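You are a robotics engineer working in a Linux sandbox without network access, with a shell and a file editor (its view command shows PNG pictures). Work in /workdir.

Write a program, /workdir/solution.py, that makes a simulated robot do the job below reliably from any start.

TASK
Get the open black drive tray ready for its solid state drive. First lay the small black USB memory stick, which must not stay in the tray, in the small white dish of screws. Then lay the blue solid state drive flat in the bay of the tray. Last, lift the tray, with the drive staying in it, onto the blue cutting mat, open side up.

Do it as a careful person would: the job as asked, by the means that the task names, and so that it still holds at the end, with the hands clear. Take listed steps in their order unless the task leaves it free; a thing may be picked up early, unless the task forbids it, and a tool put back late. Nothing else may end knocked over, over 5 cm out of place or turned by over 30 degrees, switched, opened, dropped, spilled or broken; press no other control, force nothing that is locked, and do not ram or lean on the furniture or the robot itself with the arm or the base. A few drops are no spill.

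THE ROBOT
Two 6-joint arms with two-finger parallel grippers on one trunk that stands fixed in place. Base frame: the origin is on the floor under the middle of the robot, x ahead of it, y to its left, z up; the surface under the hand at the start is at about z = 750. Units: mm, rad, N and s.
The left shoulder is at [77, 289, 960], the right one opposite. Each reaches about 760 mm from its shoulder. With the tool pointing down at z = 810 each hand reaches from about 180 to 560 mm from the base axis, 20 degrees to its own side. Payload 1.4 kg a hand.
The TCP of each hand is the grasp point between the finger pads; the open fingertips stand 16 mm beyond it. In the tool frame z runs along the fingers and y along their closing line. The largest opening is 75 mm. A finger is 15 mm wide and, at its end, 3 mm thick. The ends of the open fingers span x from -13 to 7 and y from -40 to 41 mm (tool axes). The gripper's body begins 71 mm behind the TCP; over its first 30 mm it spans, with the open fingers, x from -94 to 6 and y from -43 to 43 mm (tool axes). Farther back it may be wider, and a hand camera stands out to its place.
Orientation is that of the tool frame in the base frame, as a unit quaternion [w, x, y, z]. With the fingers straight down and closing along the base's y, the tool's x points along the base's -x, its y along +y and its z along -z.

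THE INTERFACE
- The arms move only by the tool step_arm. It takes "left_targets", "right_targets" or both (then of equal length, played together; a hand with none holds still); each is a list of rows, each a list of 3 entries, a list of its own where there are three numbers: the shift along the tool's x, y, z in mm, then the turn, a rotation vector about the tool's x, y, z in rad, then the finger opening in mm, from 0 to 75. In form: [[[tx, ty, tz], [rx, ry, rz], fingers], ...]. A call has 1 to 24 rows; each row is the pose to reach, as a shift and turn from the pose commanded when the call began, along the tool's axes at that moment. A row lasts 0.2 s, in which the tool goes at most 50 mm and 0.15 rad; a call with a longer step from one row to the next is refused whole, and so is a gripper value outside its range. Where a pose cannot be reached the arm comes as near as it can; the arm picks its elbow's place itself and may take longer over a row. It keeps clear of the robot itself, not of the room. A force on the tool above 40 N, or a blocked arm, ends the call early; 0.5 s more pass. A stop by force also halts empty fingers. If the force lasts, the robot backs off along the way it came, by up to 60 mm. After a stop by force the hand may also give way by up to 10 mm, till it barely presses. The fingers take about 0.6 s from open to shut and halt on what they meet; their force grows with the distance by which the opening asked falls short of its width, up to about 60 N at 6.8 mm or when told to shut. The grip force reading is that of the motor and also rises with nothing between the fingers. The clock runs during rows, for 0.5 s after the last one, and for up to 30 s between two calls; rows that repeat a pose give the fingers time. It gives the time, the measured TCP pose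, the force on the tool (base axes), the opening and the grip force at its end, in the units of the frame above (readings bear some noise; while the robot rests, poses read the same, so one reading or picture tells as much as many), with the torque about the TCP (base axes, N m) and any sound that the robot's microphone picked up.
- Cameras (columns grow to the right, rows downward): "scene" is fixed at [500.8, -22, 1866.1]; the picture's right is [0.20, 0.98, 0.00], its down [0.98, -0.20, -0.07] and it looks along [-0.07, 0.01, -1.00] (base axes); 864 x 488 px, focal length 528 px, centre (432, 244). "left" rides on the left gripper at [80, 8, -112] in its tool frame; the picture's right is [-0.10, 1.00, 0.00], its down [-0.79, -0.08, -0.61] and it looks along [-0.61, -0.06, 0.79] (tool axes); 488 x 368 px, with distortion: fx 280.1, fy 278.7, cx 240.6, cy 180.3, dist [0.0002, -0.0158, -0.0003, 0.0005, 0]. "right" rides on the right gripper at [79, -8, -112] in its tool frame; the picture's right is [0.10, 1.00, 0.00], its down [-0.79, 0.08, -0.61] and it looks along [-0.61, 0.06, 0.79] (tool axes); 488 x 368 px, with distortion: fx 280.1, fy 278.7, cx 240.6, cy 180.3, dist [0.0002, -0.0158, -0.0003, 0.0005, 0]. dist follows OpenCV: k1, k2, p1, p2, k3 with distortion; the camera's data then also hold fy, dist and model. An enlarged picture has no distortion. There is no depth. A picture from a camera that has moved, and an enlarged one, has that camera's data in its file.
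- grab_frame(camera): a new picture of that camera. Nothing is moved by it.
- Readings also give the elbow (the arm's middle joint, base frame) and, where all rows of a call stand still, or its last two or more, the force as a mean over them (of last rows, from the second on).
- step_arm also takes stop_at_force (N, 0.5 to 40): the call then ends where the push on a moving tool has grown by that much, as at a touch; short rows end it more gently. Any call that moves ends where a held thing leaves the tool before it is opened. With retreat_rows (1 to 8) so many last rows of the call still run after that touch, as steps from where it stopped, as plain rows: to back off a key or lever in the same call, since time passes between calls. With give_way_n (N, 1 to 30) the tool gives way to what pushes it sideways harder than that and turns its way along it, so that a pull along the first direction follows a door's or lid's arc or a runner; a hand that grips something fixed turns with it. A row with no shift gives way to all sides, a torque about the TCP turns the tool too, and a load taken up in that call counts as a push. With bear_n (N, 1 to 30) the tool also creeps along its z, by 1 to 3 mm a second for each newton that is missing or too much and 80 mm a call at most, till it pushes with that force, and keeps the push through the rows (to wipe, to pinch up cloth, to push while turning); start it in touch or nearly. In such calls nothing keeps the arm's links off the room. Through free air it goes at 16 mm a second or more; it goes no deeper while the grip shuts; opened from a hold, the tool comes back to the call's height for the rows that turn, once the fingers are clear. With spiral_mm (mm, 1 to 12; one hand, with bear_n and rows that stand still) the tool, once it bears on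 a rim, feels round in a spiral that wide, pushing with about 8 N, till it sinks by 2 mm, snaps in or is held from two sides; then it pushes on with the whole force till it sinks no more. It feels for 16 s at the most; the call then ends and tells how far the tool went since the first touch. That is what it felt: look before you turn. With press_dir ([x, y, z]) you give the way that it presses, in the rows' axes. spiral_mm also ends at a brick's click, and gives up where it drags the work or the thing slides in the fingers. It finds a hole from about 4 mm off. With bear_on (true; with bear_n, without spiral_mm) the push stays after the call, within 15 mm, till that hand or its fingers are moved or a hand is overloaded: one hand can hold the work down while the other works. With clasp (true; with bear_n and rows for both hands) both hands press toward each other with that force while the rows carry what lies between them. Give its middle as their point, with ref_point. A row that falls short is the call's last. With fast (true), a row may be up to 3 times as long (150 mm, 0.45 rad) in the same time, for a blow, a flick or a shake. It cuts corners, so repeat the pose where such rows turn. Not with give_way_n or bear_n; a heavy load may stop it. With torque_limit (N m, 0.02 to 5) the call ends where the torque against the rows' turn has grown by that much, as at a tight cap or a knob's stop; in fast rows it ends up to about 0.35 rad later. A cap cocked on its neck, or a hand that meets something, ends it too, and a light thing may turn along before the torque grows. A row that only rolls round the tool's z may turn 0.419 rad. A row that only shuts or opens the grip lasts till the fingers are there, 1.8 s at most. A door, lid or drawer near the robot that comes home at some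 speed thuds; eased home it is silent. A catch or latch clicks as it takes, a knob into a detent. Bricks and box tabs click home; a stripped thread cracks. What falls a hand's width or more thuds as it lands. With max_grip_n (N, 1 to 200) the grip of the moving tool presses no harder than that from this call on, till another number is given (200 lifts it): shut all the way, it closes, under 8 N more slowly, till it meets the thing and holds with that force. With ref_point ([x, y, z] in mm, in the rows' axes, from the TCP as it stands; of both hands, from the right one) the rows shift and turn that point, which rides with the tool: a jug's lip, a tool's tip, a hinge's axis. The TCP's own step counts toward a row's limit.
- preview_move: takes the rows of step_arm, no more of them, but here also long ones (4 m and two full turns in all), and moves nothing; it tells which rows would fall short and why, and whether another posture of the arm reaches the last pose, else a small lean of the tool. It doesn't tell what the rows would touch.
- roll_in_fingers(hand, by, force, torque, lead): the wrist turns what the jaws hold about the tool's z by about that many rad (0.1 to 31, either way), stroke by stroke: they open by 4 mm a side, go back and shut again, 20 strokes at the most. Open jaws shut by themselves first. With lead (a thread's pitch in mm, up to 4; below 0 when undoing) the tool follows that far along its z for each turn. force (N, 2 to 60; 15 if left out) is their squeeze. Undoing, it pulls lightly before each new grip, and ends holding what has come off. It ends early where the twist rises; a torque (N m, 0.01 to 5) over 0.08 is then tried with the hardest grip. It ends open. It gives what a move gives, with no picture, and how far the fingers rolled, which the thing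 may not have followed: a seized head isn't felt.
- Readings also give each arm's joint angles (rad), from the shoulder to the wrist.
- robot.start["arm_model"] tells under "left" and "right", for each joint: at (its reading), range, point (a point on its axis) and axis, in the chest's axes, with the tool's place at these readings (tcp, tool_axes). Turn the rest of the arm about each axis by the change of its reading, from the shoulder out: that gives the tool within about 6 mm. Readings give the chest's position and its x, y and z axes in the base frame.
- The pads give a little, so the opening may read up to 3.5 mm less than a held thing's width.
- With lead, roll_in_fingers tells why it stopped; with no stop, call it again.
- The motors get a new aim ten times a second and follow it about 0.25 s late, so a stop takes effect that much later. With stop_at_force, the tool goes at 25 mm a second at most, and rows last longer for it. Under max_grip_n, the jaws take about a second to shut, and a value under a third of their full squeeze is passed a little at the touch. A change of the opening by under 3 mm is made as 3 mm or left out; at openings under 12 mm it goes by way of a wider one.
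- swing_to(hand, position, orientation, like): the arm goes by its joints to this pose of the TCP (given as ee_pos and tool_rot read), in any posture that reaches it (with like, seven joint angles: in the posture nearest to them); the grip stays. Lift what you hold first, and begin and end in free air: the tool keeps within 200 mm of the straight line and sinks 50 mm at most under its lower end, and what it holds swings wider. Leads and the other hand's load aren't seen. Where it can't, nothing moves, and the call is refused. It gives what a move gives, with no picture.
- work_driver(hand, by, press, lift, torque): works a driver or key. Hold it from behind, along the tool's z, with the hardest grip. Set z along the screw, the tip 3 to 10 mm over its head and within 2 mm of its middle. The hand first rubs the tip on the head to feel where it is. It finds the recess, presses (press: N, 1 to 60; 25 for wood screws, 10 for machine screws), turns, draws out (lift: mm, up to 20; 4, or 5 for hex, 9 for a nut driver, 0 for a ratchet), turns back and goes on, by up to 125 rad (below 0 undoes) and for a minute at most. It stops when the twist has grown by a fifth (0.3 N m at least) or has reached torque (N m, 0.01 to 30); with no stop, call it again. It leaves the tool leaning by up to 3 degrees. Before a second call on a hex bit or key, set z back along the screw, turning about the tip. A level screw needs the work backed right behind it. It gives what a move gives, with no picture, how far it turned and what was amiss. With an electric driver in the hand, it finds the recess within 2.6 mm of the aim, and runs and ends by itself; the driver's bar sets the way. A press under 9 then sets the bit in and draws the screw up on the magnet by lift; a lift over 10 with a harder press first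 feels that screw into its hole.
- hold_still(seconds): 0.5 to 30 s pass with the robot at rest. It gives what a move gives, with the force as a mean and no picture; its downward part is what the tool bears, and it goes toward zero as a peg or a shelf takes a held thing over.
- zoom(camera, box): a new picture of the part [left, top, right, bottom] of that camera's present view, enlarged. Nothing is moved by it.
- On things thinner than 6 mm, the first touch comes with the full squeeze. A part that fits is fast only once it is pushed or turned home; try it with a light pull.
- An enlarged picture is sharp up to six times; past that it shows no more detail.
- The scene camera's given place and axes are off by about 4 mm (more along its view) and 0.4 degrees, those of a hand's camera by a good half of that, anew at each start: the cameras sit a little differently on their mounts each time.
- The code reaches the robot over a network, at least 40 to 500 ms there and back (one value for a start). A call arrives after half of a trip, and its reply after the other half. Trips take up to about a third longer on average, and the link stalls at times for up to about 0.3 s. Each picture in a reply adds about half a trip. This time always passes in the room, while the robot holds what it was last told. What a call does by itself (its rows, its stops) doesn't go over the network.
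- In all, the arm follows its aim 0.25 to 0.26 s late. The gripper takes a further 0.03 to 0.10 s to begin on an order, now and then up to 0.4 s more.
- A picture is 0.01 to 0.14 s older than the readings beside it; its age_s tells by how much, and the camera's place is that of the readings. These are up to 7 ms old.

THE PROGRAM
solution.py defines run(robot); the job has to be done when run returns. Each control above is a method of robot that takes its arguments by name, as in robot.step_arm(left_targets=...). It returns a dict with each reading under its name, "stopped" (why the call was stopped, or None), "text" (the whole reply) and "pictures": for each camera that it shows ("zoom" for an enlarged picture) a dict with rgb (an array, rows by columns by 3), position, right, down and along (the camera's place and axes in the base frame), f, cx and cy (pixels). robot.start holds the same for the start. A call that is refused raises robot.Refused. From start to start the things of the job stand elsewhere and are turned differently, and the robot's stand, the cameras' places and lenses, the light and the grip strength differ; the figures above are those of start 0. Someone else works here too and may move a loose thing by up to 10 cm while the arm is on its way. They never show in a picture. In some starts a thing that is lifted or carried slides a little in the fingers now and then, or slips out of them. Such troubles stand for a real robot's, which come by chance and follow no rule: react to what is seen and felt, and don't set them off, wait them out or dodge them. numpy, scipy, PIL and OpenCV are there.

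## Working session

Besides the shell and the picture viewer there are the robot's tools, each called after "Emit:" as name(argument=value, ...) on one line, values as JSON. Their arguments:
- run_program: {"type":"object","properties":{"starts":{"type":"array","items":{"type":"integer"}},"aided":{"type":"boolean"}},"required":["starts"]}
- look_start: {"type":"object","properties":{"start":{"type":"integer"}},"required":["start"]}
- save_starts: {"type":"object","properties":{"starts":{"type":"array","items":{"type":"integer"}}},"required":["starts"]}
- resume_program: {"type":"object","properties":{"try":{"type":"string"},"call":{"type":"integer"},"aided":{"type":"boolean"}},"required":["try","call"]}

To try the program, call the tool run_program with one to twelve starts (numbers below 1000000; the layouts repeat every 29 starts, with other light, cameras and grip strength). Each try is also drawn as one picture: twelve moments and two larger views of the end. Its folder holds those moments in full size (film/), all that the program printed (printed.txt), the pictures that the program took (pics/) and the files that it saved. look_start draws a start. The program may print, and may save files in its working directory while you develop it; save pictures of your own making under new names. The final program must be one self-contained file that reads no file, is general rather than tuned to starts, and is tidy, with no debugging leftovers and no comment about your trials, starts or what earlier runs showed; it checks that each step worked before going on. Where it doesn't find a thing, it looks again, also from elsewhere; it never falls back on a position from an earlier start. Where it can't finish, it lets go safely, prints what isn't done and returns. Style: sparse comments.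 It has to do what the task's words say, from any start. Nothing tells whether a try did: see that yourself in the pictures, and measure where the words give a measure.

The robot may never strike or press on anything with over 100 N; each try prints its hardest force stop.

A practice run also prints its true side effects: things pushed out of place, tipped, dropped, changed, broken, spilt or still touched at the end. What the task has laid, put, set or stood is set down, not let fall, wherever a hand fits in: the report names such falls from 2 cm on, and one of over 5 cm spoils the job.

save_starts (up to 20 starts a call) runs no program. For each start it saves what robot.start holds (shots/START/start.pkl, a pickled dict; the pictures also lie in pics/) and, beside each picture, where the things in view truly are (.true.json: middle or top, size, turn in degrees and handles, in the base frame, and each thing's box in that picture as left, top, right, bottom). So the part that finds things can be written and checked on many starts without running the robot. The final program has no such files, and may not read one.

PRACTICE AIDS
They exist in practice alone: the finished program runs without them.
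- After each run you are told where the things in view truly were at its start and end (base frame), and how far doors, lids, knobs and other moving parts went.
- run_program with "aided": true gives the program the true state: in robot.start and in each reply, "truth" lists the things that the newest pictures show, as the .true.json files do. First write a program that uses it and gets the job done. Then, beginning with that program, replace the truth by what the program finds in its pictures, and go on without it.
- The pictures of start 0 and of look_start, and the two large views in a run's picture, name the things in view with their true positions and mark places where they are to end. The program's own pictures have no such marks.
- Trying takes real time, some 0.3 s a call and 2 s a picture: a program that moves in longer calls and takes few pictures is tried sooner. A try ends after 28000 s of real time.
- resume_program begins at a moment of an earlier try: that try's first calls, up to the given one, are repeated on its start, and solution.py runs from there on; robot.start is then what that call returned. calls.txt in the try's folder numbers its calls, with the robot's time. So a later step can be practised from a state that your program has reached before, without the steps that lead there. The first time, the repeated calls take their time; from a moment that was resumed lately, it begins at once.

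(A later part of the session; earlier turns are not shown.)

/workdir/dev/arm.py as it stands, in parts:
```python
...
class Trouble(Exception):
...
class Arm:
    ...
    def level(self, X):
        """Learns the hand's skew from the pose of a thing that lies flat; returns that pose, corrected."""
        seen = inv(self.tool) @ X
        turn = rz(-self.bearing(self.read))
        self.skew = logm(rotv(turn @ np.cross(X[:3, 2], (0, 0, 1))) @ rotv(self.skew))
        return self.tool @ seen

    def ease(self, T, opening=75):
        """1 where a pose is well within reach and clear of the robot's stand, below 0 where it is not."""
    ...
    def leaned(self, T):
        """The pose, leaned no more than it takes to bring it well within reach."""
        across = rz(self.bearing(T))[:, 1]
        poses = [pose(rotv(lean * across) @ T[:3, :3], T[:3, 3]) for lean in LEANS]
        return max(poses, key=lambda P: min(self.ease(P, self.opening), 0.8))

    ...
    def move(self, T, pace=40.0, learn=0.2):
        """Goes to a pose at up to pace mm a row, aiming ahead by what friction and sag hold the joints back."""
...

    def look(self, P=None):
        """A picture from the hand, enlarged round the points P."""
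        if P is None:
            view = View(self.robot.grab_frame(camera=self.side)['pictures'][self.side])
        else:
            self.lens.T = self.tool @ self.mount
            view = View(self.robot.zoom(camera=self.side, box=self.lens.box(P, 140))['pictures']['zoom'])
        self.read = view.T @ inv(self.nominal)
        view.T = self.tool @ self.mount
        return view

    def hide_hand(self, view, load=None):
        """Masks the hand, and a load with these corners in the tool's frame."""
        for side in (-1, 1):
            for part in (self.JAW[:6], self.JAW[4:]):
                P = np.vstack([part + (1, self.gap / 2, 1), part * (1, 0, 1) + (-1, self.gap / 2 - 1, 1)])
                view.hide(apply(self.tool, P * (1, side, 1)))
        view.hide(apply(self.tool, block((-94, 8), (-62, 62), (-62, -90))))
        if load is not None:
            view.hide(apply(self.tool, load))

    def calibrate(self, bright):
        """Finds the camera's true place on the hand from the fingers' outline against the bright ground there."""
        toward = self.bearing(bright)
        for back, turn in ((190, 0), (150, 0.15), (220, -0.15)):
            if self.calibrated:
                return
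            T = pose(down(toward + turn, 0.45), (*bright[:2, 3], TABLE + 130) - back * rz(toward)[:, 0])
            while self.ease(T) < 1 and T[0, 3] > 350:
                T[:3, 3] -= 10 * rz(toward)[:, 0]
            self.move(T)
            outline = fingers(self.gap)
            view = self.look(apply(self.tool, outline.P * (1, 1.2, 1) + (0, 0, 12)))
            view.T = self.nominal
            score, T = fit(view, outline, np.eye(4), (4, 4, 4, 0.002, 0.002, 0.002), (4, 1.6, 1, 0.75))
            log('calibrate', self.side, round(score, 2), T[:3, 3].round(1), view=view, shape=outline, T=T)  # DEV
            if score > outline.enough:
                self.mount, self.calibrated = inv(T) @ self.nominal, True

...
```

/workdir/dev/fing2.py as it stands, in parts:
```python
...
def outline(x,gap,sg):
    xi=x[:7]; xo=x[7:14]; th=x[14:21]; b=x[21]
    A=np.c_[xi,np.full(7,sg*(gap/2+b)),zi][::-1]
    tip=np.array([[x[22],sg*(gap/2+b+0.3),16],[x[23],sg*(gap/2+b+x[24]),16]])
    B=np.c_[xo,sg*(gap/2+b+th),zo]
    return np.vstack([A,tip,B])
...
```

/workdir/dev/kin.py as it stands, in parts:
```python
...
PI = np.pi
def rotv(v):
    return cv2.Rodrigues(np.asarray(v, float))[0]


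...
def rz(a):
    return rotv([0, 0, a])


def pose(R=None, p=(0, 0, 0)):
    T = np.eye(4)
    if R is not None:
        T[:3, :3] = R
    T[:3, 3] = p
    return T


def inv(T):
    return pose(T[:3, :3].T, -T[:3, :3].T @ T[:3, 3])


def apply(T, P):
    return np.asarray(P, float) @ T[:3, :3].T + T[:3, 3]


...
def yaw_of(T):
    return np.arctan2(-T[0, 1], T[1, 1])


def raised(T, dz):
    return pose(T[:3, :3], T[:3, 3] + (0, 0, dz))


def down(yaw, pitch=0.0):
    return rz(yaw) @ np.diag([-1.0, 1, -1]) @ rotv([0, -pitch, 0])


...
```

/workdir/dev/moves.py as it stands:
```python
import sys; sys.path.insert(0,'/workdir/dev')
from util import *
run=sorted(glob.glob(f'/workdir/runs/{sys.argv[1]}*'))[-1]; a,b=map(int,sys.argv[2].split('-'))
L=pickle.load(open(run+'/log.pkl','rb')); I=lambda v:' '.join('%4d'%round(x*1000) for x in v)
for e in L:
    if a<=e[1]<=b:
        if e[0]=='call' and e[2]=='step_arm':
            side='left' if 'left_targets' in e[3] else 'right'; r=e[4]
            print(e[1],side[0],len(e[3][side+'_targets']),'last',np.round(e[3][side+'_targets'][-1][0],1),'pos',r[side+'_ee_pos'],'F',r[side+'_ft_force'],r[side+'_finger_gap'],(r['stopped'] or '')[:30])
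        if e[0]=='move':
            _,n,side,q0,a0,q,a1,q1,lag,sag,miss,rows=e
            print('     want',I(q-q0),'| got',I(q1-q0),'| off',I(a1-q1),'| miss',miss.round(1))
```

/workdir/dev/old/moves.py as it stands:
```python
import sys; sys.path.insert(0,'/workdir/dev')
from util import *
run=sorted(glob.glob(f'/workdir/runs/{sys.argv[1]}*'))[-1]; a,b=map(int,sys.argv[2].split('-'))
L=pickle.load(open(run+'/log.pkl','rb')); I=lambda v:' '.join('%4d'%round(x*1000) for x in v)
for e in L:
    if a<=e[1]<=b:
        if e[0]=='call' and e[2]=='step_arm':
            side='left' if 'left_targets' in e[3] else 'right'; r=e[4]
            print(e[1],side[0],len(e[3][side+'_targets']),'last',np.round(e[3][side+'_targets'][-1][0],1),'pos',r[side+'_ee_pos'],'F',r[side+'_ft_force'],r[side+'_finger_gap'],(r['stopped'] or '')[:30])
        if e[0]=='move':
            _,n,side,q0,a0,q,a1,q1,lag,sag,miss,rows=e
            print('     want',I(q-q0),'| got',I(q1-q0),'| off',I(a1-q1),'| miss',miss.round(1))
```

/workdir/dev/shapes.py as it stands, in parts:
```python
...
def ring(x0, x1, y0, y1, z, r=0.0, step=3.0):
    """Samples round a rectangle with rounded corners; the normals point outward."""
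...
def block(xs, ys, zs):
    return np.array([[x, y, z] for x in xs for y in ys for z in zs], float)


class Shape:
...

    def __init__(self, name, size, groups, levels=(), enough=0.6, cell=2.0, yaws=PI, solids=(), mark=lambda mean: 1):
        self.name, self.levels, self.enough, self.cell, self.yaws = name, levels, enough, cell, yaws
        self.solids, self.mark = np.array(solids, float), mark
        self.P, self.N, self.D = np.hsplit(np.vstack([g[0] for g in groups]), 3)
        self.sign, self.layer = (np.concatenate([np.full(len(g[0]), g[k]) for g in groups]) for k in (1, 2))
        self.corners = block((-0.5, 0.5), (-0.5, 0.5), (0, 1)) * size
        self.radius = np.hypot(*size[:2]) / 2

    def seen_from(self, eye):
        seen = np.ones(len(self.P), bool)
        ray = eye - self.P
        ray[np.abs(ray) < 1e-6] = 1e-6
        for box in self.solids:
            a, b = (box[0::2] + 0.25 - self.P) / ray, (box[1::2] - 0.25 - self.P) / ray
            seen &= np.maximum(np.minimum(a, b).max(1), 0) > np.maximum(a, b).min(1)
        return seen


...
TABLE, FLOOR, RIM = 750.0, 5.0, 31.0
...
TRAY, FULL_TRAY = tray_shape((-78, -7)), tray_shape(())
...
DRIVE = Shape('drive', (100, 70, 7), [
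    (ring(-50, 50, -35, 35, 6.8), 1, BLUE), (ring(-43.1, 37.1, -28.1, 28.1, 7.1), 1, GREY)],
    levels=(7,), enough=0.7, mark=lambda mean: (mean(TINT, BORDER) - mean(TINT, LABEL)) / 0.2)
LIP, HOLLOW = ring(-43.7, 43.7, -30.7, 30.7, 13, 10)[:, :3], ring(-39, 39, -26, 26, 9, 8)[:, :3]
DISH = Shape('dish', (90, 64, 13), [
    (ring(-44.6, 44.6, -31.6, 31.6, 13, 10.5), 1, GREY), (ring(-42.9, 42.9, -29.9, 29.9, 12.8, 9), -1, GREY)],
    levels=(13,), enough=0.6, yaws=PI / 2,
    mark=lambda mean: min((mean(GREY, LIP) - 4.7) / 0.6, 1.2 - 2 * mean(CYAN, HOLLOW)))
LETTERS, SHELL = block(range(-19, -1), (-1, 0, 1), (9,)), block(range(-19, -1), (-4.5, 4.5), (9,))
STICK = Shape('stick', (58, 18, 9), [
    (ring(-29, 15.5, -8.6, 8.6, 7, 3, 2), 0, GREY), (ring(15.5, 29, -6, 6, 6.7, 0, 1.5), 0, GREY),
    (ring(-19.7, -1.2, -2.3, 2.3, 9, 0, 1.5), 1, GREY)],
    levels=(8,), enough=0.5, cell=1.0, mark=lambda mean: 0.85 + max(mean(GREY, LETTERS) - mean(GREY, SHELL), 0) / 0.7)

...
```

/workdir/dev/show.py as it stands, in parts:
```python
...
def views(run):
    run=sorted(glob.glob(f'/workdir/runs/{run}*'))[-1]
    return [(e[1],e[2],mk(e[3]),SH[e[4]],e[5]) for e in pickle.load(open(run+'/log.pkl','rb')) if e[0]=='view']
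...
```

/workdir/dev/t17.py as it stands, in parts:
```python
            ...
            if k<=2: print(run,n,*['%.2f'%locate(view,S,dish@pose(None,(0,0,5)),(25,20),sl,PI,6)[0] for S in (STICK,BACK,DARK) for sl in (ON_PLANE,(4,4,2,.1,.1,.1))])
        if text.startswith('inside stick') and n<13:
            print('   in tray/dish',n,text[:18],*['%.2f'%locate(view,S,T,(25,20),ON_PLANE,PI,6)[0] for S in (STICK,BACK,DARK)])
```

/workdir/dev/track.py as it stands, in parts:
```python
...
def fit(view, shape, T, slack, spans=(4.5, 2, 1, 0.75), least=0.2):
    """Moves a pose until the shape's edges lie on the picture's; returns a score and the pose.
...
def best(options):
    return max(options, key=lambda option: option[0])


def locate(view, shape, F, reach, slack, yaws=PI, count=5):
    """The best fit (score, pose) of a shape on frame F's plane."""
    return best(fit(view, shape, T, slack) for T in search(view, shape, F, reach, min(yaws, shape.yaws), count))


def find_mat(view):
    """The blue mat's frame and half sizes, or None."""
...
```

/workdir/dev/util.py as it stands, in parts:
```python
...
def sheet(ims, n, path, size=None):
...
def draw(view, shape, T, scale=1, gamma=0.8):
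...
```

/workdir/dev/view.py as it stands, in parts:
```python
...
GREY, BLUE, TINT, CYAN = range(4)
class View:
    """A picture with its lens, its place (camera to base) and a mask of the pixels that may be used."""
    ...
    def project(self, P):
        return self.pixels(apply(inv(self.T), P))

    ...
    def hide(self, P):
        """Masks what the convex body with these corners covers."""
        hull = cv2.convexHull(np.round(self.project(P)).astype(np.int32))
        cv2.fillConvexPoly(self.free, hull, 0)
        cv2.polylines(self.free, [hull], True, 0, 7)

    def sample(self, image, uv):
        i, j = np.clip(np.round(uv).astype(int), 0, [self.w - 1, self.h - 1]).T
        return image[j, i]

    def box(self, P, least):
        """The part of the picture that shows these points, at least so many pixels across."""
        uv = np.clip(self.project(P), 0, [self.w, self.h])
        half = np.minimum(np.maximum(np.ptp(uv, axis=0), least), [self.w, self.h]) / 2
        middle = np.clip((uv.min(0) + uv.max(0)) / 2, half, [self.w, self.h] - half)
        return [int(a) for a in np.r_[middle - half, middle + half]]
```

```bash
cd /workdir/dev; head -8 ../runs/013_start23/dev.txt | cut -c1-150; tail -14 ../runs/013_start21/dev.txt | cut -c1-150; grep -h DROP ../runs/013*/dev.txt; python3 - <<'EOF'
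from show import *
ims=[]
for s in range(19,27):
    V=views(f'013_start{s}')
    n,text,v,sh,T=V[-1]
    c=v.project(T[:3,3]).astype(int); im=(255*(v.rgb/255)**.7).astype(np.uint8)
    x0=max(c[0]-230,0); ims.append(im[:,x0:x0+460].copy()); cv2.putText(ims[-1],str(s),(5,20),0,.7,(255,255,0),2)
n,text,v,sh,T=[x for x in views('013_start23') if 'inside stick' in x[1]][0]
ims.append(draw(v,sh,T)[:,200:660])
sheet(ims,5,'a.png',(380,400))
EOF
```

```text
3 9s area dish [390   0] 0.0 @[541.9  78.3 751. ] -90.1
4 9s area dish [390 330] 0.69 @[545.1 285.9 749.8] 3.9
5 9s close dish 0.79 @[546.3 299.  750.6] 93.9
5 9s inside stick 0.53 [-10.3  -3.7   0.1] @[550.7 289.  755.6] -177.1
6 9s area tray [390   0] 0.83 @[338.3 -53.5 741.1] -30.3
7 9s close tray 0.87 @[338.6 -53.1 746.6] -30.3
7 9s inside drive 0.04 [17.   8.6 -0. ] @[343.5 -45.9 751.6] -121.3
8 9s area drive [390   0] 0.19 @[243.5 152.6 749.9] 154.2
50 100s sight drive 1.0 shift [ 9.8 -5.9  0.2] tilt [ 0.5 -0. ] @[257.4 240.1 750.2] 136.9
52 103s sight drive 0.99 shift [-0.5 -0.5 -0.4] tilt [0. 0.] @[258.  239.5 749.9] 136.6
52 103s miss 25 [-0.2  0.8 -0.1] z 749.9
54 105s sight drive 0.98 shift [-0.3 -0.1 -0.1] tilt [0.  0.1] @[257.6 239.4 749.8] 136.6
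54 105s miss 9 [-0.5  0.6  0.5] z 749.8
55 108s lower [-0.4 -0.  -0. ]
56 110s gap 69.4
57 112s gap 69.4
58 112s in hand 0.97 [-0.4 -0.1  0.4] [-0.2  0.2  0. ] @[259.9 239.7 795.9] 136.7
59 117s DROP drive -25 at -26
60 120s REPLY stopped in row 12 (left hand): the held thing left the tool; the commanded pose is now the measured one {'stopped in row 12 (left hand)'
60 120s PRINT the left arm stopped short: stopped in row 12 (left hand): the held thing left the tool; the commanded pose is now the measured one
66 136s after @[338.2  46.9 750. ] -132.3
66 136s cpu 9
74 131s DROP drive 20 at 19
78 118s DROP drive 0 at -17
59 117s DROP drive -25 at -26
63 126s DROP drive 5 at -10
26 37s DROP drive 0 at -15
64 96s DROP drive 31 at 16
70 102s DROP drive 39 at 35
64 92s DROP drive -6 at -7
```

View /workdir/dev/a.png

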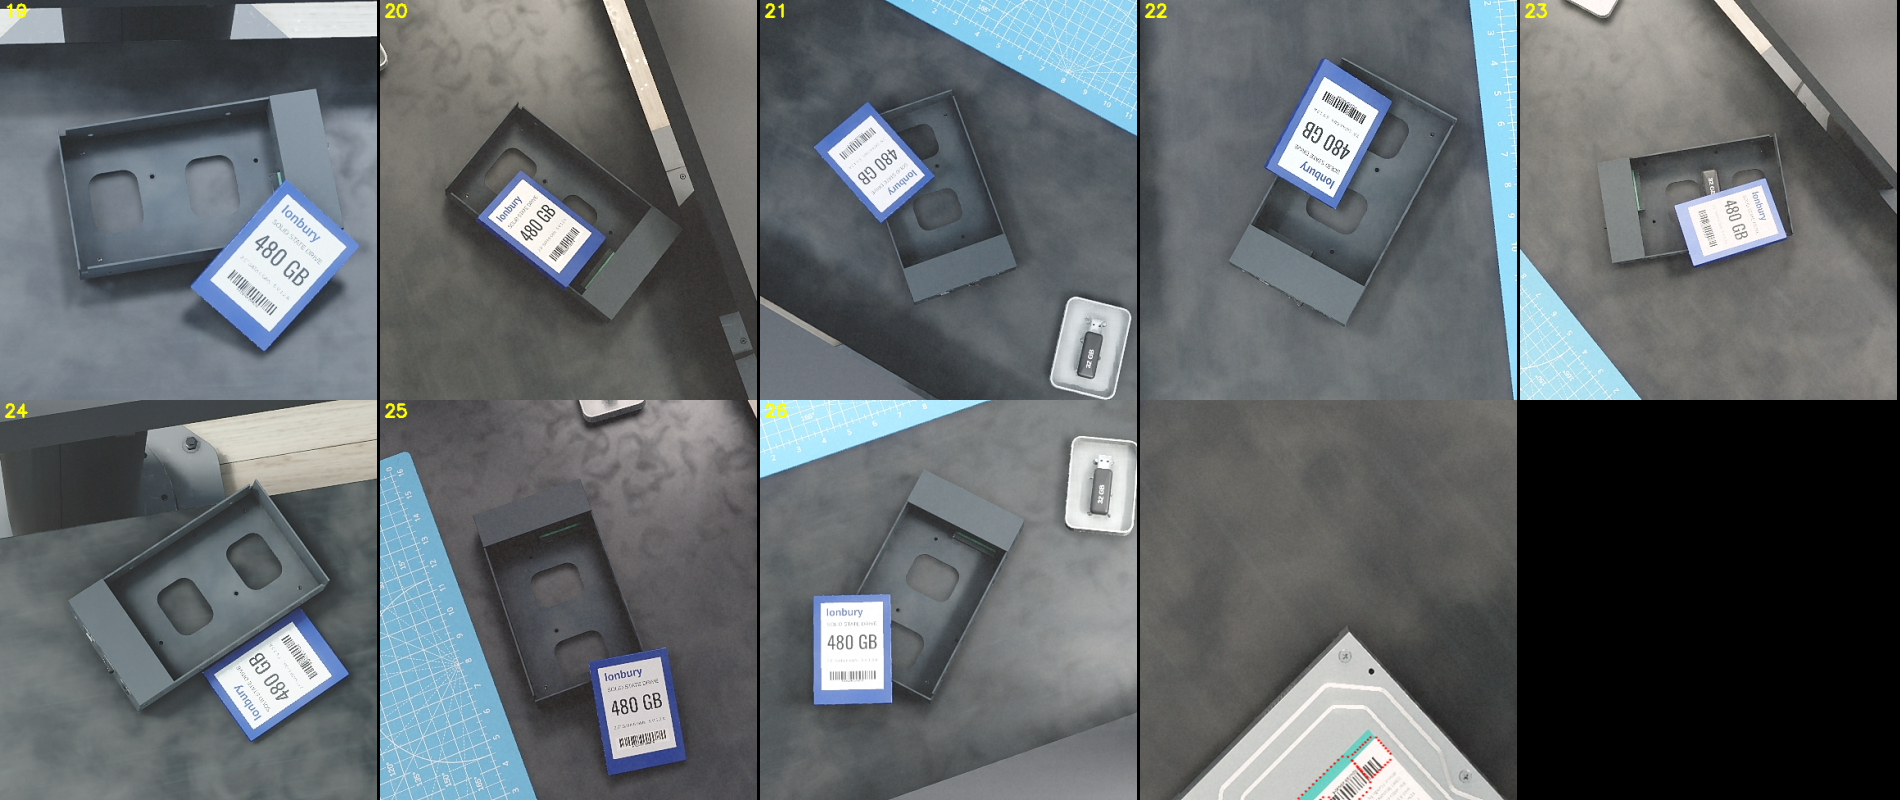

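```bash
cd /workdir/dev; cat > t20.py <<'EOF'
from show import *
import re
OUT=ring(-50,50,-37,37,8,14)[:,:3]
rows=[]
for run in sorted(glob.glob('/workdir/runs/01[123]*')):
    for n,text,v,sh,T in views(run[14:]):
        m=re.match(r'(area dish \[.*?\]|close dish|sight dish|again dish) ([\d.]+)',text)
        if not m: continue
        def mean(P,l=GREY):
            uv=v.project(apply(T,P)); f=v.sample(v.free,uv); return float(v.sample(v.layers[l],uv)@f)/max(int(f.sum()),1)
        rows.append((m.group(1)[:5],float(m.group(2)),round(mean(LIP),2),round(mean(LIP)-mean(OUT),2),round(mean(HOLLOW)-mean(OUT),2),run[-7:],n))
for k in ('area ','close','sight','again'):
    g=np.array([r[1:5] for r in rows if r[0]==k and r[1]>0.8])
    print(k,len(g),'lip',np.percentile(g[:,1],[0,50,100]),'contrast',np.percentile(g[:,2],[0,5,50,100]),np.percentile(g[:,3],[0,5,50,100]))
for r in rows:
    if 0.2<r[1]<=0.8: print(r)
EOF
python3 t20.py; grep -h "inside stick" ../runs/01[123]*/dev.txt | awk '{print $5}' | sort -n | uniq -c | awk '{printf "%s:%s ",$2,$1}'
```

```text
area  57 lip [5.42 5.54 5.62] contrast [0.82 0.82 1.02 1.14] [0.48 0.49 0.69 0.84]
close 18 lip [5.44 5.55 5.63] contrast [0.81 0.82 0.96 1.14] [0.51 0.52 0.69 0.8 ]
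sight 20 lip [5.39 5.55 5.63] contrast [0.99 1.09 1.26 1.4 ] [0.47 0.69 0.94 1.07]
again 52 lip [5.32 5.52 5.63] contrast [0.75 0.89 1.13 1.36] [0.16 0.44 0.81 1.01]
('area ', 0.35, 5.21, 0.72, 0.68, '_start7', 3)
('area ', 0.58, 5.29, 0.44, 0.47, '_start7', 4)
('close', 0.5, 5.34, 0.16, 0.14, '_start7', 5)
('area ', 0.79, 5.46, 0.99, 0.78, '_start8', 3)
('area ', 0.34, 5.13, 0.53, 0.49, 'start10', 3)
('area ', 0.47, 5.4, 0.46, 0.47, 'start10', 4)
('close', 0.45, 5.42, 0.3, 0.35, 'start10', 5)
('area ', 0.56, 5.63, 0.73, 0.65, 'start10', 6)
('area ', 0.79, 5.63, 0.79, 0.68, 'start10', 43)
('area ', 0.78, 5.63, 0.79, 0.67, 'start10', 84)
('area ', 0.78, 5.63, 0.79, 0.68, 'start10', 108)
('area ', 0.79, 5.41, 0.87, 0.67, 'start11', 3)
('area ', 0.23, 5.05, 0.31, 0.41, 'start13', 3)
('area ', 0.54, 5.38, 0.55, 0.31, 'start13', 4)
('close', 0.56, 5.39, 0.09, 0.03, 'start13', 5)
('area ', 0.53, 5.47, 0.25, 0.26, 'start14', 4)
('close', 0.54, 5.35, 0.23, 0.24, 'start14', 5)
('area ', 0.73, 5.62, 0.78, 0.58, 'start14', 6)
('close', 0.77, 5.63, 0.88, 0.53, 'start14', 7)
('area ', 0.77, 5.63, 0.86, 0.49, 'start14', 45)
('area ', 0.76, 5.63, 0.86, 0.48, 'start14', 84)
('area ', 0.76, 5.63, 0.87, 0.48, 'start14', 111)
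('area ', 0.43, 5.32, 0.55, 0.54, 'start15', 3)
('area ', 0.6, 5.39, 0.29, 0.18, 'start15', 4)
('close', 0.5, 5.36, 0.15, 0.11, 'start15', 5)
('area ', 0.5, 5.4, 0.16, 0.11, 'start16', 4)
('close', 0.53, 5.28, 0.3, 0.25, 'start16', 5)
('area ', 0.78, 5.46, 0.99, 0.83, 'start16', 6)
('again', 0.74, 5.63, 0.95, 0.66, 'start16', 27)
('area ', 0.57, 5.43, 0.22, 0.15, 'start17', 4)
('close', 0.52, 5.32, 0.3, 0.25, 'start17', 5)
('area ', 0.57, 5.39, 0.25, 0.16, 'start18', 4)
('close', 0.51, 5.39, 0.23, 0.17, 'start18', 5)
('area ', 0.54, 5.45, 0.46, 0.4, '_start9', 4)
('close', 0.33, 5.46, 0.23, 0.16, '_start9', 5)
('area ', 0.77, 5.59, 0.73, 0.53, '_start9', 6)
('again', 0.75, 5.51, 0.92, 0.59, '_start9', 27)
('again', 0.67, 5.54, 0.9, 0.64, '_start9', 29)
('area ', 0.61, 5.37, 0.4, 0.32, 'start19', 4)
('close', 0.54, 5.25, 0.68, 0.66, 'start19', 5)
('area ', 0.36, 5.15, 0.63, 0.66, 'start20', 4)
('area ', 0.22, 5.01, 0.74, 0.7, 'start22', 3)
('area ', 0.59, 5.37, 0.32, 0.21, 'start22', 4)
('close', 0.54, 5.4, 0.42, 0.32, 'start22', 5)
('area ', 0.69, 5.42, 0.62, 0.54, 'start23', 4)
('close', 0.79, 5.54, 0.16, 0.01, 'start23', 5)
('area ', 0.6, 5.47, 0.25, 0.13, 'start24', 4)
('close', 0.5, 5.36, 0.36, 0.26, 'start24', 5)
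('again', 0.77, 5.49, 0.77, 0.45, 'start24', 29)
('area ', 0.22, 4.97, 0.61, 0.54, 'start25', 4)
('area ', 0.36, 5.17, 0.59, 0.6, 'start26', 3)
('area ', 0.43, 5.49, 0.3, 0.27, 'start26', 4)
('again', 0.8, 5.44, 1.06, 0.75, 'start26', 27)
0.27:1 0.28:1 0.29:1 0.3:1 0.32:1 0.33:2 0.35:3 0.38:3 0.39:1 0.4:3 0.41:1 0.42:1 0.43:1 0.53:1 0.69:4 0.7:3 0.71:2 0.72:2 0.73:11 0.74:1 0.75:10 0.76:5 0.77:11 0.78:12 0.79:8 0.8:6 0.81:8 0.82:6 0.83:1 0.84:4 0.85:1 0.86:7 0.87:6 0.88:3 0.89:3 0.9:5 0.91:6 0.93:1 0.94:2 
```

```bash
cd /workdir/dev; grep -n -B8 -A6 drawn ../runs/011_start7/dev.txt | cut -c1-140; n=$(grep drawn ../runs/011_start7/dev.txt | head -1 | cut -d' ' -f1); python3 moves.py 011_start7 $((n-4))-$((n+1)) | grep -v want; tail -n 100 ../runs/013_start20/calls.txt | tail -14 | cut -c1-120
```

```text
45-49 67s close drive 0.97 @[218.3 164.2 758.2] 90.0
46-49 67s plan drive left 0.51 pitch 0 at [263. 164. 767.] -90 to [352. -60. 755.] 28 place 0 ease 1.0
47-53 77s calibrate left 0.9 [-6.   1.6  6.4] @[-6.   1.6  6.4] 0.0
48-55 80s sight drive 0.98 shift [-0.5 -6.3 -2.2] tilt [-4.2  2.2] @[217.9 157.9 747.8] 88.2
49-57 82s sight drive 0.97 shift [-2.1 -2.4  0.9] tilt [-0.6  0.2] @[206.5 160.3 749. ] 87.9
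50-58 84s lower [-1.3  0.1  0.2]
51-59 85s touch 7.5 2.1 [207.3 159.9 772. ]
52-60 86s touch 3 4.2 [208.  159.7 771.1]
53:62 90s drawn [236. 164. 770.] [-14.    2.5   5.9]
54-64 93s sight drive 0.99 shift [-29.3   2.9  -0.5] tilt [ 0.  -0.1] @[221.8 163.3 748.5] 89.2
55-64 93s plan drive left 0.51 pitch 0 at [267. 163. 766.] -91 to [352. -60. 755.] 28 place 0 ease 1.0
56-66 94s sight drive 0.99 shift [-0.3 -2.1  1.1] tilt [0.1 0. ] @[221.5 161.1 749.6] 89.0
57-68 96s sight drive 0.98 shift [-1.5 -0.8 -0.7] tilt [-0.2  0.1] @[220.1 160.3 748.9] 89.0
58-69 98s lower [-0.7 -0.7 -0.4]
59-70 99s touch 7.5 2.6 [221.4 161.  771.6]
60:72 103s drawn [253.2 162.5 770.4] [-10.6   1.2   5. ]
61-74 106s sight drive 0.99 shift [-31.4   0.7  -0.3] tilt [ 0.2 -0.1] @[233.6 161.1 748.6] 91.4
62-74 106s plan drive left 0.52 pitch 0 at [279. 161. 766.] -89 to [352. -60. 755.] 28 place 0 ease 1.0
63-76 109s sight drive 0.99 shift [-0.8 -6.8  1.5] tilt [-0.   0.9] @[233.1 154.1 750. ] 91.4
64-78 111s sight drive 0.99 shift [-1.3 -1.1 -0.9] tilt [0.1 0.1] @[231.6 154.9 749.1] 91.5
65-79 113s lower [-0.6 -0.6 -0.1]
66-80 114s touch 7.5 2.1 [233.2 154.7 771.6]
67-81 115s touch 3 4.7 [233.5 154.4 771.2]
68:83 119s drawn [263.  158.3 770.9] [-11.5   3.7   6.5]
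69-85 122s sight drive 0.99 shift [-27.4   4.   -0.1] tilt [ 0.1 -0. ] @[249.2 159.  749. ] 88.2
70-85 122s plan drive right 1.08 pitch 15 at [249. 156. 767.] 88 to [352. -60. 755.] 28 place 0 ease 1.0
71-90 135s sight tray 0.92 shift [-5.6  4.1 -1.8] tilt [ 0.9 -0.3] @[361.1 -48.5 748.2] 30.7
72-92 139s sight drive 0.99 shift [8.7 9.3 3.8] tilt [ 0.1 -1.1] @[258.  168.2 752.8] 93.1
73-94 141s sight drive 0.99 shift [ 2.1 -0.1  0. ] tilt [-0.1 -0.1] @[260.3 165.8 752.7] 92.8
74-94 141s miss 25 [-0.5 -1.9 -1.1] z 752.7
58 l 5 last [ 1.  -2.  18.9] pos [206.9, 160.3, 777.4] F [-0.3, 0.9, 2.3] 29.6 
59 l 4 last [-0.8  0.3  7.5] pos [207.3, 159.9, 772.0] F [-0.3, 1.5, 5.8] 29.6 
60 l 2 last [-0.3  0.1  3. ] pos [208.0, 159.7, 771.1] F [-0.8, 1.9, 9.7] 29.6 
61 l 1 last [ 0.4 -0.2 -4.2] pos [207.8, 160.4, 771.9] F [-0.6, 1.2, 3.6] 29.6 
62 l 14 last [-45.1   2.   -0.7] pos [236.0, 164.0, 770.0] F [-4.3, 1.2, 4.3] 29.6 
63 l 11 last [ 22.   -2.8 -98.4] pos [236.0, 164.3, 860.6] F [0.7, -0.8, -2.3] 29.6 
74 109.5 s step_arm
75 111.5 s step_arm
76 113.6 s step_arm
77 113.8 s zoom
78 117.5 s step_arm
79 120.2 s step_arm
80 121.5 s step_arm
81 123.6 s step_arm
82 125.3 s step_arm
83 127.3 s step_arm
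84 128.8 s step_arm
85 132.5 s step_arm
86 136.2 s step_arm
87 136.3 s zoom
```

```bash
cd /workdir/dev; cat > t21.py <<'EOF'
from show import *
import re
for run in sorted(glob.glob('/workdir/runs/01*')):
    prev=None; out=[]
    try: V=views(run[14:])
    except Exception: continue
    for n,text,v,sh,T in V:
        m=re.match(r'in hand ([\d.]+) \[(.*?)\] \[(.*?)\]',text)
        if m:
            d=np.array(m.group(2).split(),float); r=np.array(m.group(3).split(),float)
            if prev==sh.name and (np.abs(d).max()>2 or np.abs(r).max()>2.5): out.append(f'{sh.name} {n} {m.group(1)} {d} {r}')
            prev=sh.name
        elif text.startswith('area'): prev=None
    if out: print(run[14:],' | '.join(out))
EOF
python3 t21.py
```

```text
011_start7 stick 26 0.76 [ 2.8  0.2 -3.4] [-0.1  3.9  0.4]
011_start8 stick 29 0.77 [ 2.   0.2 -2.5] [ 0.  -1.3  0.1]
012_start10 tray 98 0.79 [-2.7 -0.2 -2. ] [-0.5  6.2  0.1]
012_start14 tray 101 0.81 [-0.6  0.3 -1.9] [ 0.4  4.4 -0. ]
012_start16 stick 26 0.77 [ 1.  -0.   0.1] [-0.   6.6  0.4] | drive 65 0.94 [ 0.1 -0.  -4.7] [-0.1 -1.6 -0. ] | tray 95 0.9 [-2.6 -0.1 -1.2] [-0.3  5.5  0.1]
012_start18 tray 131 0.9 [-1.   0.2 -0.5] [ 0.3  2.6 -0. ]
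012_start9 stick 31 0.63 [-1.3  0.2  0.2] [ 0.2 -3.4  0.2] | tray 139 0.96 [-1.4 -0.1 -0.7] [-0.2  3.1  0. ]
013_start22 stick 28 0.73 [ 0.8 -0.  -0.4] [-0.1  7.9  0.5]
013_start24 stick 28 0.69 [-0.6 -0.2  1. ] [-0.6  8.8  0.6] | stick 33 0.7 [ 0.2 -0.1  1. ] [-0.   2.8  0.3]
013_start26 stick 26 0.77 [-2.2 -0.2  2.5] [-0.3  0.8 -0.4]
```

```bash
cd /workdir/dev; python3 - <<'EOF'
def sub(f,a,b):
    s=open(f).read(); assert s.count(a)==1,(f,a,s.count(a)); open(f,'w').write(s.replace(a,b))
sub('shapes.py','''    def __init__(self, name, size, groups, levels=(), enough=0.6, cell=2.0, yaws=PI, solids=(), mark=lambda mean: 1):
        self.name, self.levels, self.enough, self.cell, self.yaws = name, levels, enough, cell, yaws
        self.solids, self.mark = np.array(solids, float), mark
''','''    def __init__(self, name, size, groups, levels=(), enough=0.6, cell=2.0, yaws=PI, solids=(), mark=lambda mean: 1):
        self.name, self.levels, self.enough, self.cell, self.yaws = name, levels, enough, cell, yaws
        self.solids, self.mark = np.array(solids, float), mark
''')
sub('shapes.py','''        self.radius = np.hypot(*size[:2]) / 2
''','''        self.half, self.radius = self.corners[-1, :2], np.hypot(*size[:2]) / 2
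        self.rim = self.P[self.P[:, 2] > 10]
''')
sub('shapes.py','''LIP, HOLLOW = ring(-43.7, 43.7, -30.7, 30.7, 13, 10)[:, :3], ring(-39, 39, -26, 26, 9, 8)[:, :3]
''','''LIP, HOLLOW = ring(-43.7, 43.7, -30.7, 30.7, 13, 10)[:, :3], ring(-39, 39, -26, 26, 9, 8)[:, :3]
GROUND = ring(-50, 50, -37, 37, 8, 14)[:, :3]
''')
sub('shapes.py','''    mark=lambda mean: min((mean(GREY, LIP) - 4.7) / 0.6, 1.2 - 2 * mean(CYAN, HOLLOW)))''','''    mark=lambda mean: min((mean(GREY, LIP) - max(4.7, mean(GREY, GROUND))) / 0.6, 1.2 - 2 * mean(CYAN, HOLLOW)))''')
sub('shapes.py','levels=(8,), enough=0.5,','levels=(8,), enough=0.55,')
EOF
cat > eyes.py <<'EOF'
from arm import *

# Expected errors along and about a thing's own axes.
FROM_ABOVE = (10, 10, 8, 0.005, 0.005, 0.1)
FROM_HAND = (10, 10, 10, 0.07, 0.07, 0.1)
UPRIGHT = (10, 10, 6, 0.02, 0.02, 0.1)
SEEN_BEFORE = (3, 3, 3, 0.015, 0.015, 0.02)
ON_PLANE = (4, 4, 0.7, 0.01, 0.01, 0.1)
IN_HAND = (5, 1.5, 4, 0.04, 0.12, 0.03)
LEANING = {'drive': (10, 10, 10, 0.2, 0.2, 0.1), 'stick': (10, 10, 8, 0.03, 0.2, 0.1)}


def flat(T, z=TABLE):
    return pose(rz(yaw_of(T)), (*T[:2, 3], z))


def footprint(T, shape, F):
    """A shape's corners (x, y) in frame F."""
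    return apply(inv(F) @ T, shape.corners)[:, :2]


def touches(T, shape, rim, margin):
    """Whether a shape, seen from above, comes within this margin of a rim's points."""
    return (np.abs(apply(inv(flat(T)), rim)[:, :2]) < shape.half + margin).all(1).any()


def leaning(view, shape, F, reach):
    """The best fit of a thing that lies on a rim or leans on it, near a pose F on the ground."""
    axes = [rz(a)[:, 1] for a in np.arange(0, 2 * PI, PI if shape is STICK else PI / 4)]
    planes = [pose(None, (0, 0, z)) for z in (0, 13, RIM)]
    planes += [pose(rotv(tilt * axis), (0, 0, 17)) for tilt, axis in product((0.35, 0.7), axes)]
    return best(locate(view, shape, F @ plane, reach, LEANING[shape.name], 0.25, 1) for plane in planes)


class Eyes:
    """Finds things in the pictures and remembers where each was last seen."""

    def __init__(self, robot, arms):
        self.robot, self.arms = robot, arms
        self.scene = View(robot.start['pictures']['scene'])
        self.seen, self.vessels = {}, {}

    def park(self, but=None):
        for arm in self.arms:
            if arm is not but:
                arm.park()

    def rim(self, vessel):
        return apply(self.seen[vessel.name], vessel.rim)

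    def overhead(self, centre, half):
        P = block((-1, 1), (-1, 1), (0,)) * (*half, 0) + (*centre, TABLE)
        return View(self.robot.zoom(camera='scene', box=self.scene.box(P, 80))['pictures']['zoom'])

    def areas(self, shape):
        """Parts of the table to search, as (centre, reach), the likeliest first."""
        table = [((390, y), (200, 180)) for y in (0, 330, -330)] + [((660, 0), (120, 260))]
        if shape.name not in self.seen:
            return table
        last = self.seen[shape.name][:2, 3]
        near = [(last, (35, 35)), (last, (130, 130))]
        if shape is STICK:  # too many other things look like it
            return near
        return near + sorted(table, key=lambda area: np.linalg.norm(area[0] - last))

    def from_above(self, shape):
        """The best match on the table: its score, picture and pose."""
        found = []
        for centre, reach in self.areas(shape):
            view = self.overhead(centre, np.add(reach, shape.radius))
            score, T = locate(view, shape, pose(None, (*centre, TABLE)), reach, FROM_ABOVE)
            log('area', shape.name, np.round(centre), round(score, 2), view=view, shape=shape, T=T)  # DEV
            if max(reach) > 40 and score > 0.75 * shape.enough:
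                view = self.overhead(T[:2, 3], (shape.radius + 35,) * 2)
                score, T = locate(view, shape, T, (12, 12), FROM_ABOVE, count=4)
                log('close', shape.name, round(score, 2), view=view, shape=shape, T=T)  # DEV
            found.append((score, view, T))
            if score > shape.enough + 0.14:
                break
        return best(found)

    def from_hands(self, shape):
        found = None
        for (centre, reach), offset in product(self.areas(shape), ((-60, 40), (0, -40))):
            arm = self.arms[int(centre[1] + offset[1] < 0)]
            T = arm.leaned(pose(down(0), (*np.add(centre, offset), TABLE + 160)))
            if not found and arm.ease(T) > 0.5:
                self.park(but=arm)
                arm.move(T)
                view = arm.look()
                score, T = locate(view, shape, pose(None, (*centre, TABLE)), reach, FROM_HAND)
                log('sweep', shape.name, round(score, 2), view=view, shape=shape, T=T)  # DEV
                found = score > 0.85 * shape.enough and self.spot(arm, shape, T)
        self.park()
        if not found:
            raise Trouble(f'the {shape.name} was not found')
        return found

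    def find_vessels(self):
        """Looks for the dish and the tray with the hands parked."""
        for shape in (DISH, TRAY):
            score, *found = self.from_above(shape)
            self.vessels[shape] = found if score > shape.enough else self.from_hands(shape)
            self.seen[shape.name] = flat(self.vessels[shape][1])

    def beside(self, shape, vessel):
        """The best match (score, pose) of a loose thing in, on or against a vessel."""
        view, S = self.vessels[vessel]
        score, T = locate(view, shape, raised(S, FLOOR), vessel.half + 0.7 * shape.radius, ON_PLANE, count=8)
        log('beside', shape.name, vessel.name, round(score, 2), (inv(S) @ T)[:3, 3].round(1), view=view, shape=shape, T=T)  # DEV
        bed = inv(S) @ T
        bed = flat(bed, FLOOR if (np.abs(bed[:2, 3]) < vessel.half).all() else 0)
        if score > 0.25 and touches(bed, shape, vessel.rim, 10):
            view = self.overhead(T[:2, 3], (shape.radius + 25,) * 2)
            score = fit(view, shape, S @ bed, ON_PLANE)[0]
            other, T = leaning(view, shape, S @ bed, (20, 20))
            log('leaning', shape.name, round(score, 2), round(other, 2), (inv(S) @ T)[:3, 3].round(1), 'tilt', np.degrees(T[:2, 2]).round(), view=view, shape=shape, T=T)  # DEV
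            score, bed = best([(score, bed), (other - 0.05, inv(S) @ T)])
        return score, flat(S) @ bed

    def find_loose(self, shape, vessels):
        """Looks for the stick or the drive, at these vessels first."""
        score, X = best(self.beside(shape, vessel) for vessel in vessels)
        if score < shape.enough + 0.14:
            other, _, T = self.from_above(shape)
            score, X = best([(score + 0.03, X), (other, flat(T))])
        self.seen[shape.name] = X if score > shape.enough else flat(self.from_hands(shape)[1])
        return self.seen[shape.name]

    def mat(self):
        """The mat's frame and half sizes."""
        for _ in range(3):
            mat = find_mat(View(self.robot.grab_frame(camera='scene')['pictures']['scene']))
            if mat:
                return mat
        raise Trouble('the mat was not found')

    def spot(self, arm, shape, X, wide=False, load=None):
        """Looks for a thing round X with a hand's camera; returns the picture and the thing's pose, or None."""
        view = arm.look(None if wide else shape.around(X, 28), load)
        slack = UPRIGHT if shape is STICK else FROM_HAND
        reach, yaws = ((130, 130), PI) if wide else ((36, 36), 0.2)
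        score, T = best([locate(view, shape, X, reach, slack, yaws, 4), fit(view, shape, X, slack)])
        log('sight', shape.name, round(score, 2), 'shift', (T - X)[:3, 3].round(1), 'tilt', np.degrees(T[:2, 2]).round(1), view=view, shape=shape, T=T)  # DEV
        if score < shape.enough or T[2, 2] < 0.975:
            return None
        if shape is not STICK:
            T = arm.level(T)
            view.T = arm.tool @ arm.mount
        self.seen[shape.name] = T
        return view, T

    def sight(self, arm, shape, X, load=None):
        found = self.spot(arm, shape, X, False, load) or self.spot(arm, shape, X, True, load)
        if not found:
            raise Trouble(f'the {shape.name} is not where it was')
        return found[1]

    def sight_at(self, arm, shape, X, vessel, bed):
        """Like sight, for a thing with the pose bed in a vessel's frame."""
        S = self.sight(arm, vessel, X @ inv(bed))
        view = arm.look(shape.around(S @ bed, 28))
        score, X = locate(view, shape, S @ bed, (12, 12), ON_PLANE, 0.3, 4)
        log('inside', shape.name, round(score, 2), (inv(S @ bed) @ X)[:3, 3].round(1), view=view, shape=shape, T=X)  # DEV
        if touches(bed, shape, vessel.rim, 10):
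            other, T = best([fit(view, shape, X, LEANING[shape.name]), leaning(view, shape, S @ flat(bed, 0), (32, 32))])
            log('leaning', shape.name, round(score, 2), round(other, 2), (inv(S) @ T)[:3, 3].round(1), 'tilt', np.degrees(T[:2, 2]).round(), view=view, shape=shape, T=T)  # DEV
            score, X = best([(score, X), (other - 0.02, T)])
        if score < shape.enough:
            raise Trouble(f'the {shape.name} is not where it was')
        self.seen[shape.name] = X
        return X
EOF
python3 - <<'EOF'
def sub(f,a,b):
    s=open(f).read(); assert s.count(a)==1,(f,a,s.count(a)); open(f,'w').write(s.replace(a,b))
sub('shapes.py','''    def seen_from(self, eye):''','''    def around(self, T, margin):
        return apply(T, self.corners + np.sign(self.corners) * (margin, margin, 0))

    def seen_from(self, eye):''')
sub('arm.py','''    def look(self, P=None):
        """A picture from the hand, enlarged round the points P."""
        if P is None:''','''    def picture(self, P=None):
        """A picture from the hand, enlarged round the points P."""
        if P is None:''')
sub('arm.py','''    def hide_hand(self, view, load=None):
        """Masks the hand, and a load with these corners in the tool's frame."""
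''','''    def look(self, P=None, load=None):
        """Such a picture with the hand masked, and a load that has these corners in the tool's frame."""
        view = self.picture(P)
''')
sub('arm.py','''                P = np.vstack([part + (1, self.gap / 2, 1), part * (1, 0, 1) + (-1, self.gap / 2 - 1, 1)])
                view.hide(apply(self.tool, P * (1, side, 1)))''','''                finger = np.vstack([part + (1, self.gap / 2, 1), part * (1, 0, 1) + (-1, self.gap / 2 - 1, 1)])
                view.hide(apply(self.tool, finger * (1, side, 1)))''')
sub('arm.py','''            view.hide(apply(self.tool, load))
''','''            view.hide(apply(self.tool, load))
        return view
''')
sub('arm.py','view = self.look(apply(self.tool, outline.P','view = self.picture(apply(self.tool, outline.P')
EOF
cat > t22.py <<'EOF'
from show import *
import eyes as EY, time
from eyes import *
def log(*a,**k): print('    ',*a)
EY.log=log
ims=[]
for s in range(19,27):
    n,text,v,sh,T=views(f'013_start{s}')[-1]
    e=Eyes.__new__(Eyes); e.seen={}; e.overhead=lambda *a:v
    sc,S=locate(v,TRAY,T,(35,35),FROM_ABOVE); print(s,'tray',round(sc,2),S[:3,3].round())
    e.vessels={TRAY:(v,S)}; t0=time.time()
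    sc,X=e.beside(DRIVE,TRAY); print('   ->',round(sc,2),(inv(flat(S))@X)[:3,3].round(1),np.degrees(np.arccos(X[2,2])).round(),round(time.time()-t0,1))
    sc2,X2=e.beside(STICK,TRAY); print('   stick',round(sc2,2))
EOF
python3 t22.py
```

```text
19 tray 0.78 [280.  27. 753.]
     beside drive tray 0.67 [ 42.4 -68.7   5.2]
     leaning drive 0.64 0.95 [ 41.4 -70.3  27.1] tilt [22.  0.]
   -> 0.9 [ 41.4 -70.3  27.1] 23.0 1.0
     beside stick tray 0.41 [-65.4  28.3   5. ]
     leaning stick 0.43 0.48 [-65.8  23.7  21.1] tilt [  1. -29.]
   stick 0.43
20 tray 0.71 [283. -29. 745.]
     beside drive tray 0.62 [ -5.  -27.2   5.2]
     leaning drive 0.61 1.0 [ -4.4 -27.9  23.3] tilt [-19. -13.]
   -> 0.95 [ -4.4 -27.9  23.3] 24.0 1.0
     beside stick tray 0.61 [ 29.7 -43.3   5. ]
     leaning stick 0.61 0.64 [ 33.4 -46.1  23.9] tilt [ 11. -16.]
   stick 0.61
21 tray 0.81 [326.  58. 747.]
     beside drive tray 0.57 [-56.7 -44.6   5.3]
     leaning drive 0.57 0.99 [-47.5 -44.3  36.9] tilt [-0. -2.]
   -> 0.94 [-47.5 -44.3  36.9] 2.0 1.0
     beside stick tray 0.58 [-83.  -55.2   5. ]
     leaning stick 0.58 0.6 [-81.8 -48.1  21.5] tilt [-33.  11.]
   stick 0.58
22 tray 0.75 [388. -45. 745.]
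     beside drive tray 0.54 [-37.6 -32.4   5.1]
     leaning drive 0.54 0.99 [-35.1 -34.3  22.2] tilt [ 21. -15.]
   -> 0.94 [-35.1 -34.3  22.2] 27.0 1.0
     beside stick tray 0.61 [-58.2  -9.3   5. ]
     leaning stick 0.61 0.63 [-60.6  -8.5  24.2] tilt [-19. -29.]
   stick 0.61
23 tray 0.7 [339. -53. 746.]
     beside drive tray 0.68 [-33.   30.2   5. ]
     leaning drive 0.68 0.99 [-32.3  32.4  25.6] tilt [ -8. -14.]
   -> 0.94 [-32.3  32.4  25.6] 17.0 1.0
     beside stick tray 0.63 [  1.8 -23.7   5. ]
   stick 0.63
24 tray 0.95 [300.  57. 744.]
     beside drive tray 0.98 [-17.6  90.1   4.9]
     leaning drive 0.98 0.99 [-18.8  89.8   0.2] tilt [-0. -1.]
   -> 0.98 [-17.6  90.1   0. ] 0.0 1.0
     beside stick tray 0.59 [-38.5  63.    5. ]
     leaning stick 0.59 0.6 [-31.1  65.9  30.7] tilt [-1.  3.]
   stick 0.59
25 tray 0.81 [422. -78. 748.]
     beside drive tray 0.7 [-130.9  -29.1    5.2]
     leaning drive 0.66 0.99 [-131.5  -28.7   22.5] tilt [-1. 19.]
   -> 0.94 [-131.5  -28.7   22.5] 19.0 1.0
     beside stick tray 0.63 [ 59.7 -36.8   5. ]
     leaning stick 0.62 0.62 [ 54.3 -36.2  18.2] tilt [-0. -0.]
   stick 0.62
26 tray 0.78 [348. -48. 749.]
     beside drive tray 0.68 [-83.8  34.3   5.4]
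     leaning drive 0.68 0.98 [-87.7  29.6  38.4] tilt [ 1. -2.]
   -> 0.93 [-87.7  29.6  38.4] 2.0 1.0
     beside stick tray 0.6 [ 57.1 -14.5   5. ]
     leaning stick 0.6 0.6 [ 57.3 -14.4   3.8] tilt [1. 0.]
   stick 0.6
```

```bash
cd /workdir/dev; cat > t23.py <<'EOF'
from show import *
import re
from eyes import *
PLUG=block(range(18,28,2),(-4,-1,1,4),(6.7,)); BODY=block(range(-26,14,3),(-6,-4.5,4.5,6),(9,))
def feats(v,T):
    def mean(P,l=GREY):
        uv=v.project(apply(T,P)); f=v.sample(v.free,uv); return float(v.sample(v.layers[l],uv)@f)/max(int(f.sum()),1)
    return np.array([mean(BODY),mean(LETTERS)-mean(SHELL),mean(PLUG)-mean(BODY),mean(BODY,TINT)])
rows={}
for run in sorted(glob.glob('/workdir/runs/01[123]*')):
    for n,text,v,sh,T in views(run[14:]):
        m=re.match(r'(inside stick|in hand) ([\d.]+)',text)
        if m and sh is STICK and float(m.group(2))>0.6:
            k=m.group(1)+(' top' if v.T[2,3]>1500 else ' hand'); rows.setdefault(k,[]).append(np.r_[float(m.group(2)),feats(v,T)])
for k,g in rows.items(): print(k,len(g)); print(np.percentile(g,[0,5,50,95,100],axis=0).T)
ims=[]
for s in range(19,27):
    n,text,v,sh,T=views(f'013_start{s}')[-1]
    sc,S=locate(v,TRAY,T,(35,35),FROM_ABOVE)
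    sc,T=locate(v,STICK,raised(S,5),TRAY.half+21,ON_PLANE,count=8); print(s,round(sc,2),feats(v,T))
EOF
python3 t23.py
```

```text
inside stick top 69
[[ 0.69  0.71  0.84  0.91  0.94]
 [ 4.45  4.58  4.78  5.11  5.2 ]
 [ 0.18  0.23  0.39  0.6   0.79]
 [ 0.24  0.27  0.51  0.72  0.96]
 [-0.07 -0.07  0.01  0.07  0.08]]
inside stick hand 59
[[ 0.69  0.71  0.77  0.83  0.86]
 [ 4.11  4.26  4.71  4.87  4.93]
 [ 0.39  0.48  0.6   0.85  0.99]
 [-0.3  -0.14  0.25  0.81  1.04]
 [-0.05 -0.05  0.01  0.1   0.1 ]]
in hand hand 57
[[ 0.62  0.68  0.75  0.8   0.82]
 [ 4.01  4.05  4.3   4.57  4.77]
 [ 0.31  0.38  0.62  0.76  0.79]
 [-0.08 -0.05  0.39  0.85  1.01]
 [-0.05 -0.05  0.    0.08  0.11]]
19 0.41 [ 4.66  0.07 -0.29  0.11]
20 0.61 [ 4.97  0.8  -1.03  0.31]
21 0.58 [5.35 0.08 0.09 0.04]
22 0.61 [ 5.19  0.38 -0.44  0.25]
23 0.63 [ 4.49  0.25  0.53 -0.02]
24 0.59 [ 4.82  0.48 -0.62  0.29]
25 0.63 [ 3.84  0.11  0.73 -0.02]
26 0.6 [ 4.01  0.13 -0.08  0.01]
```

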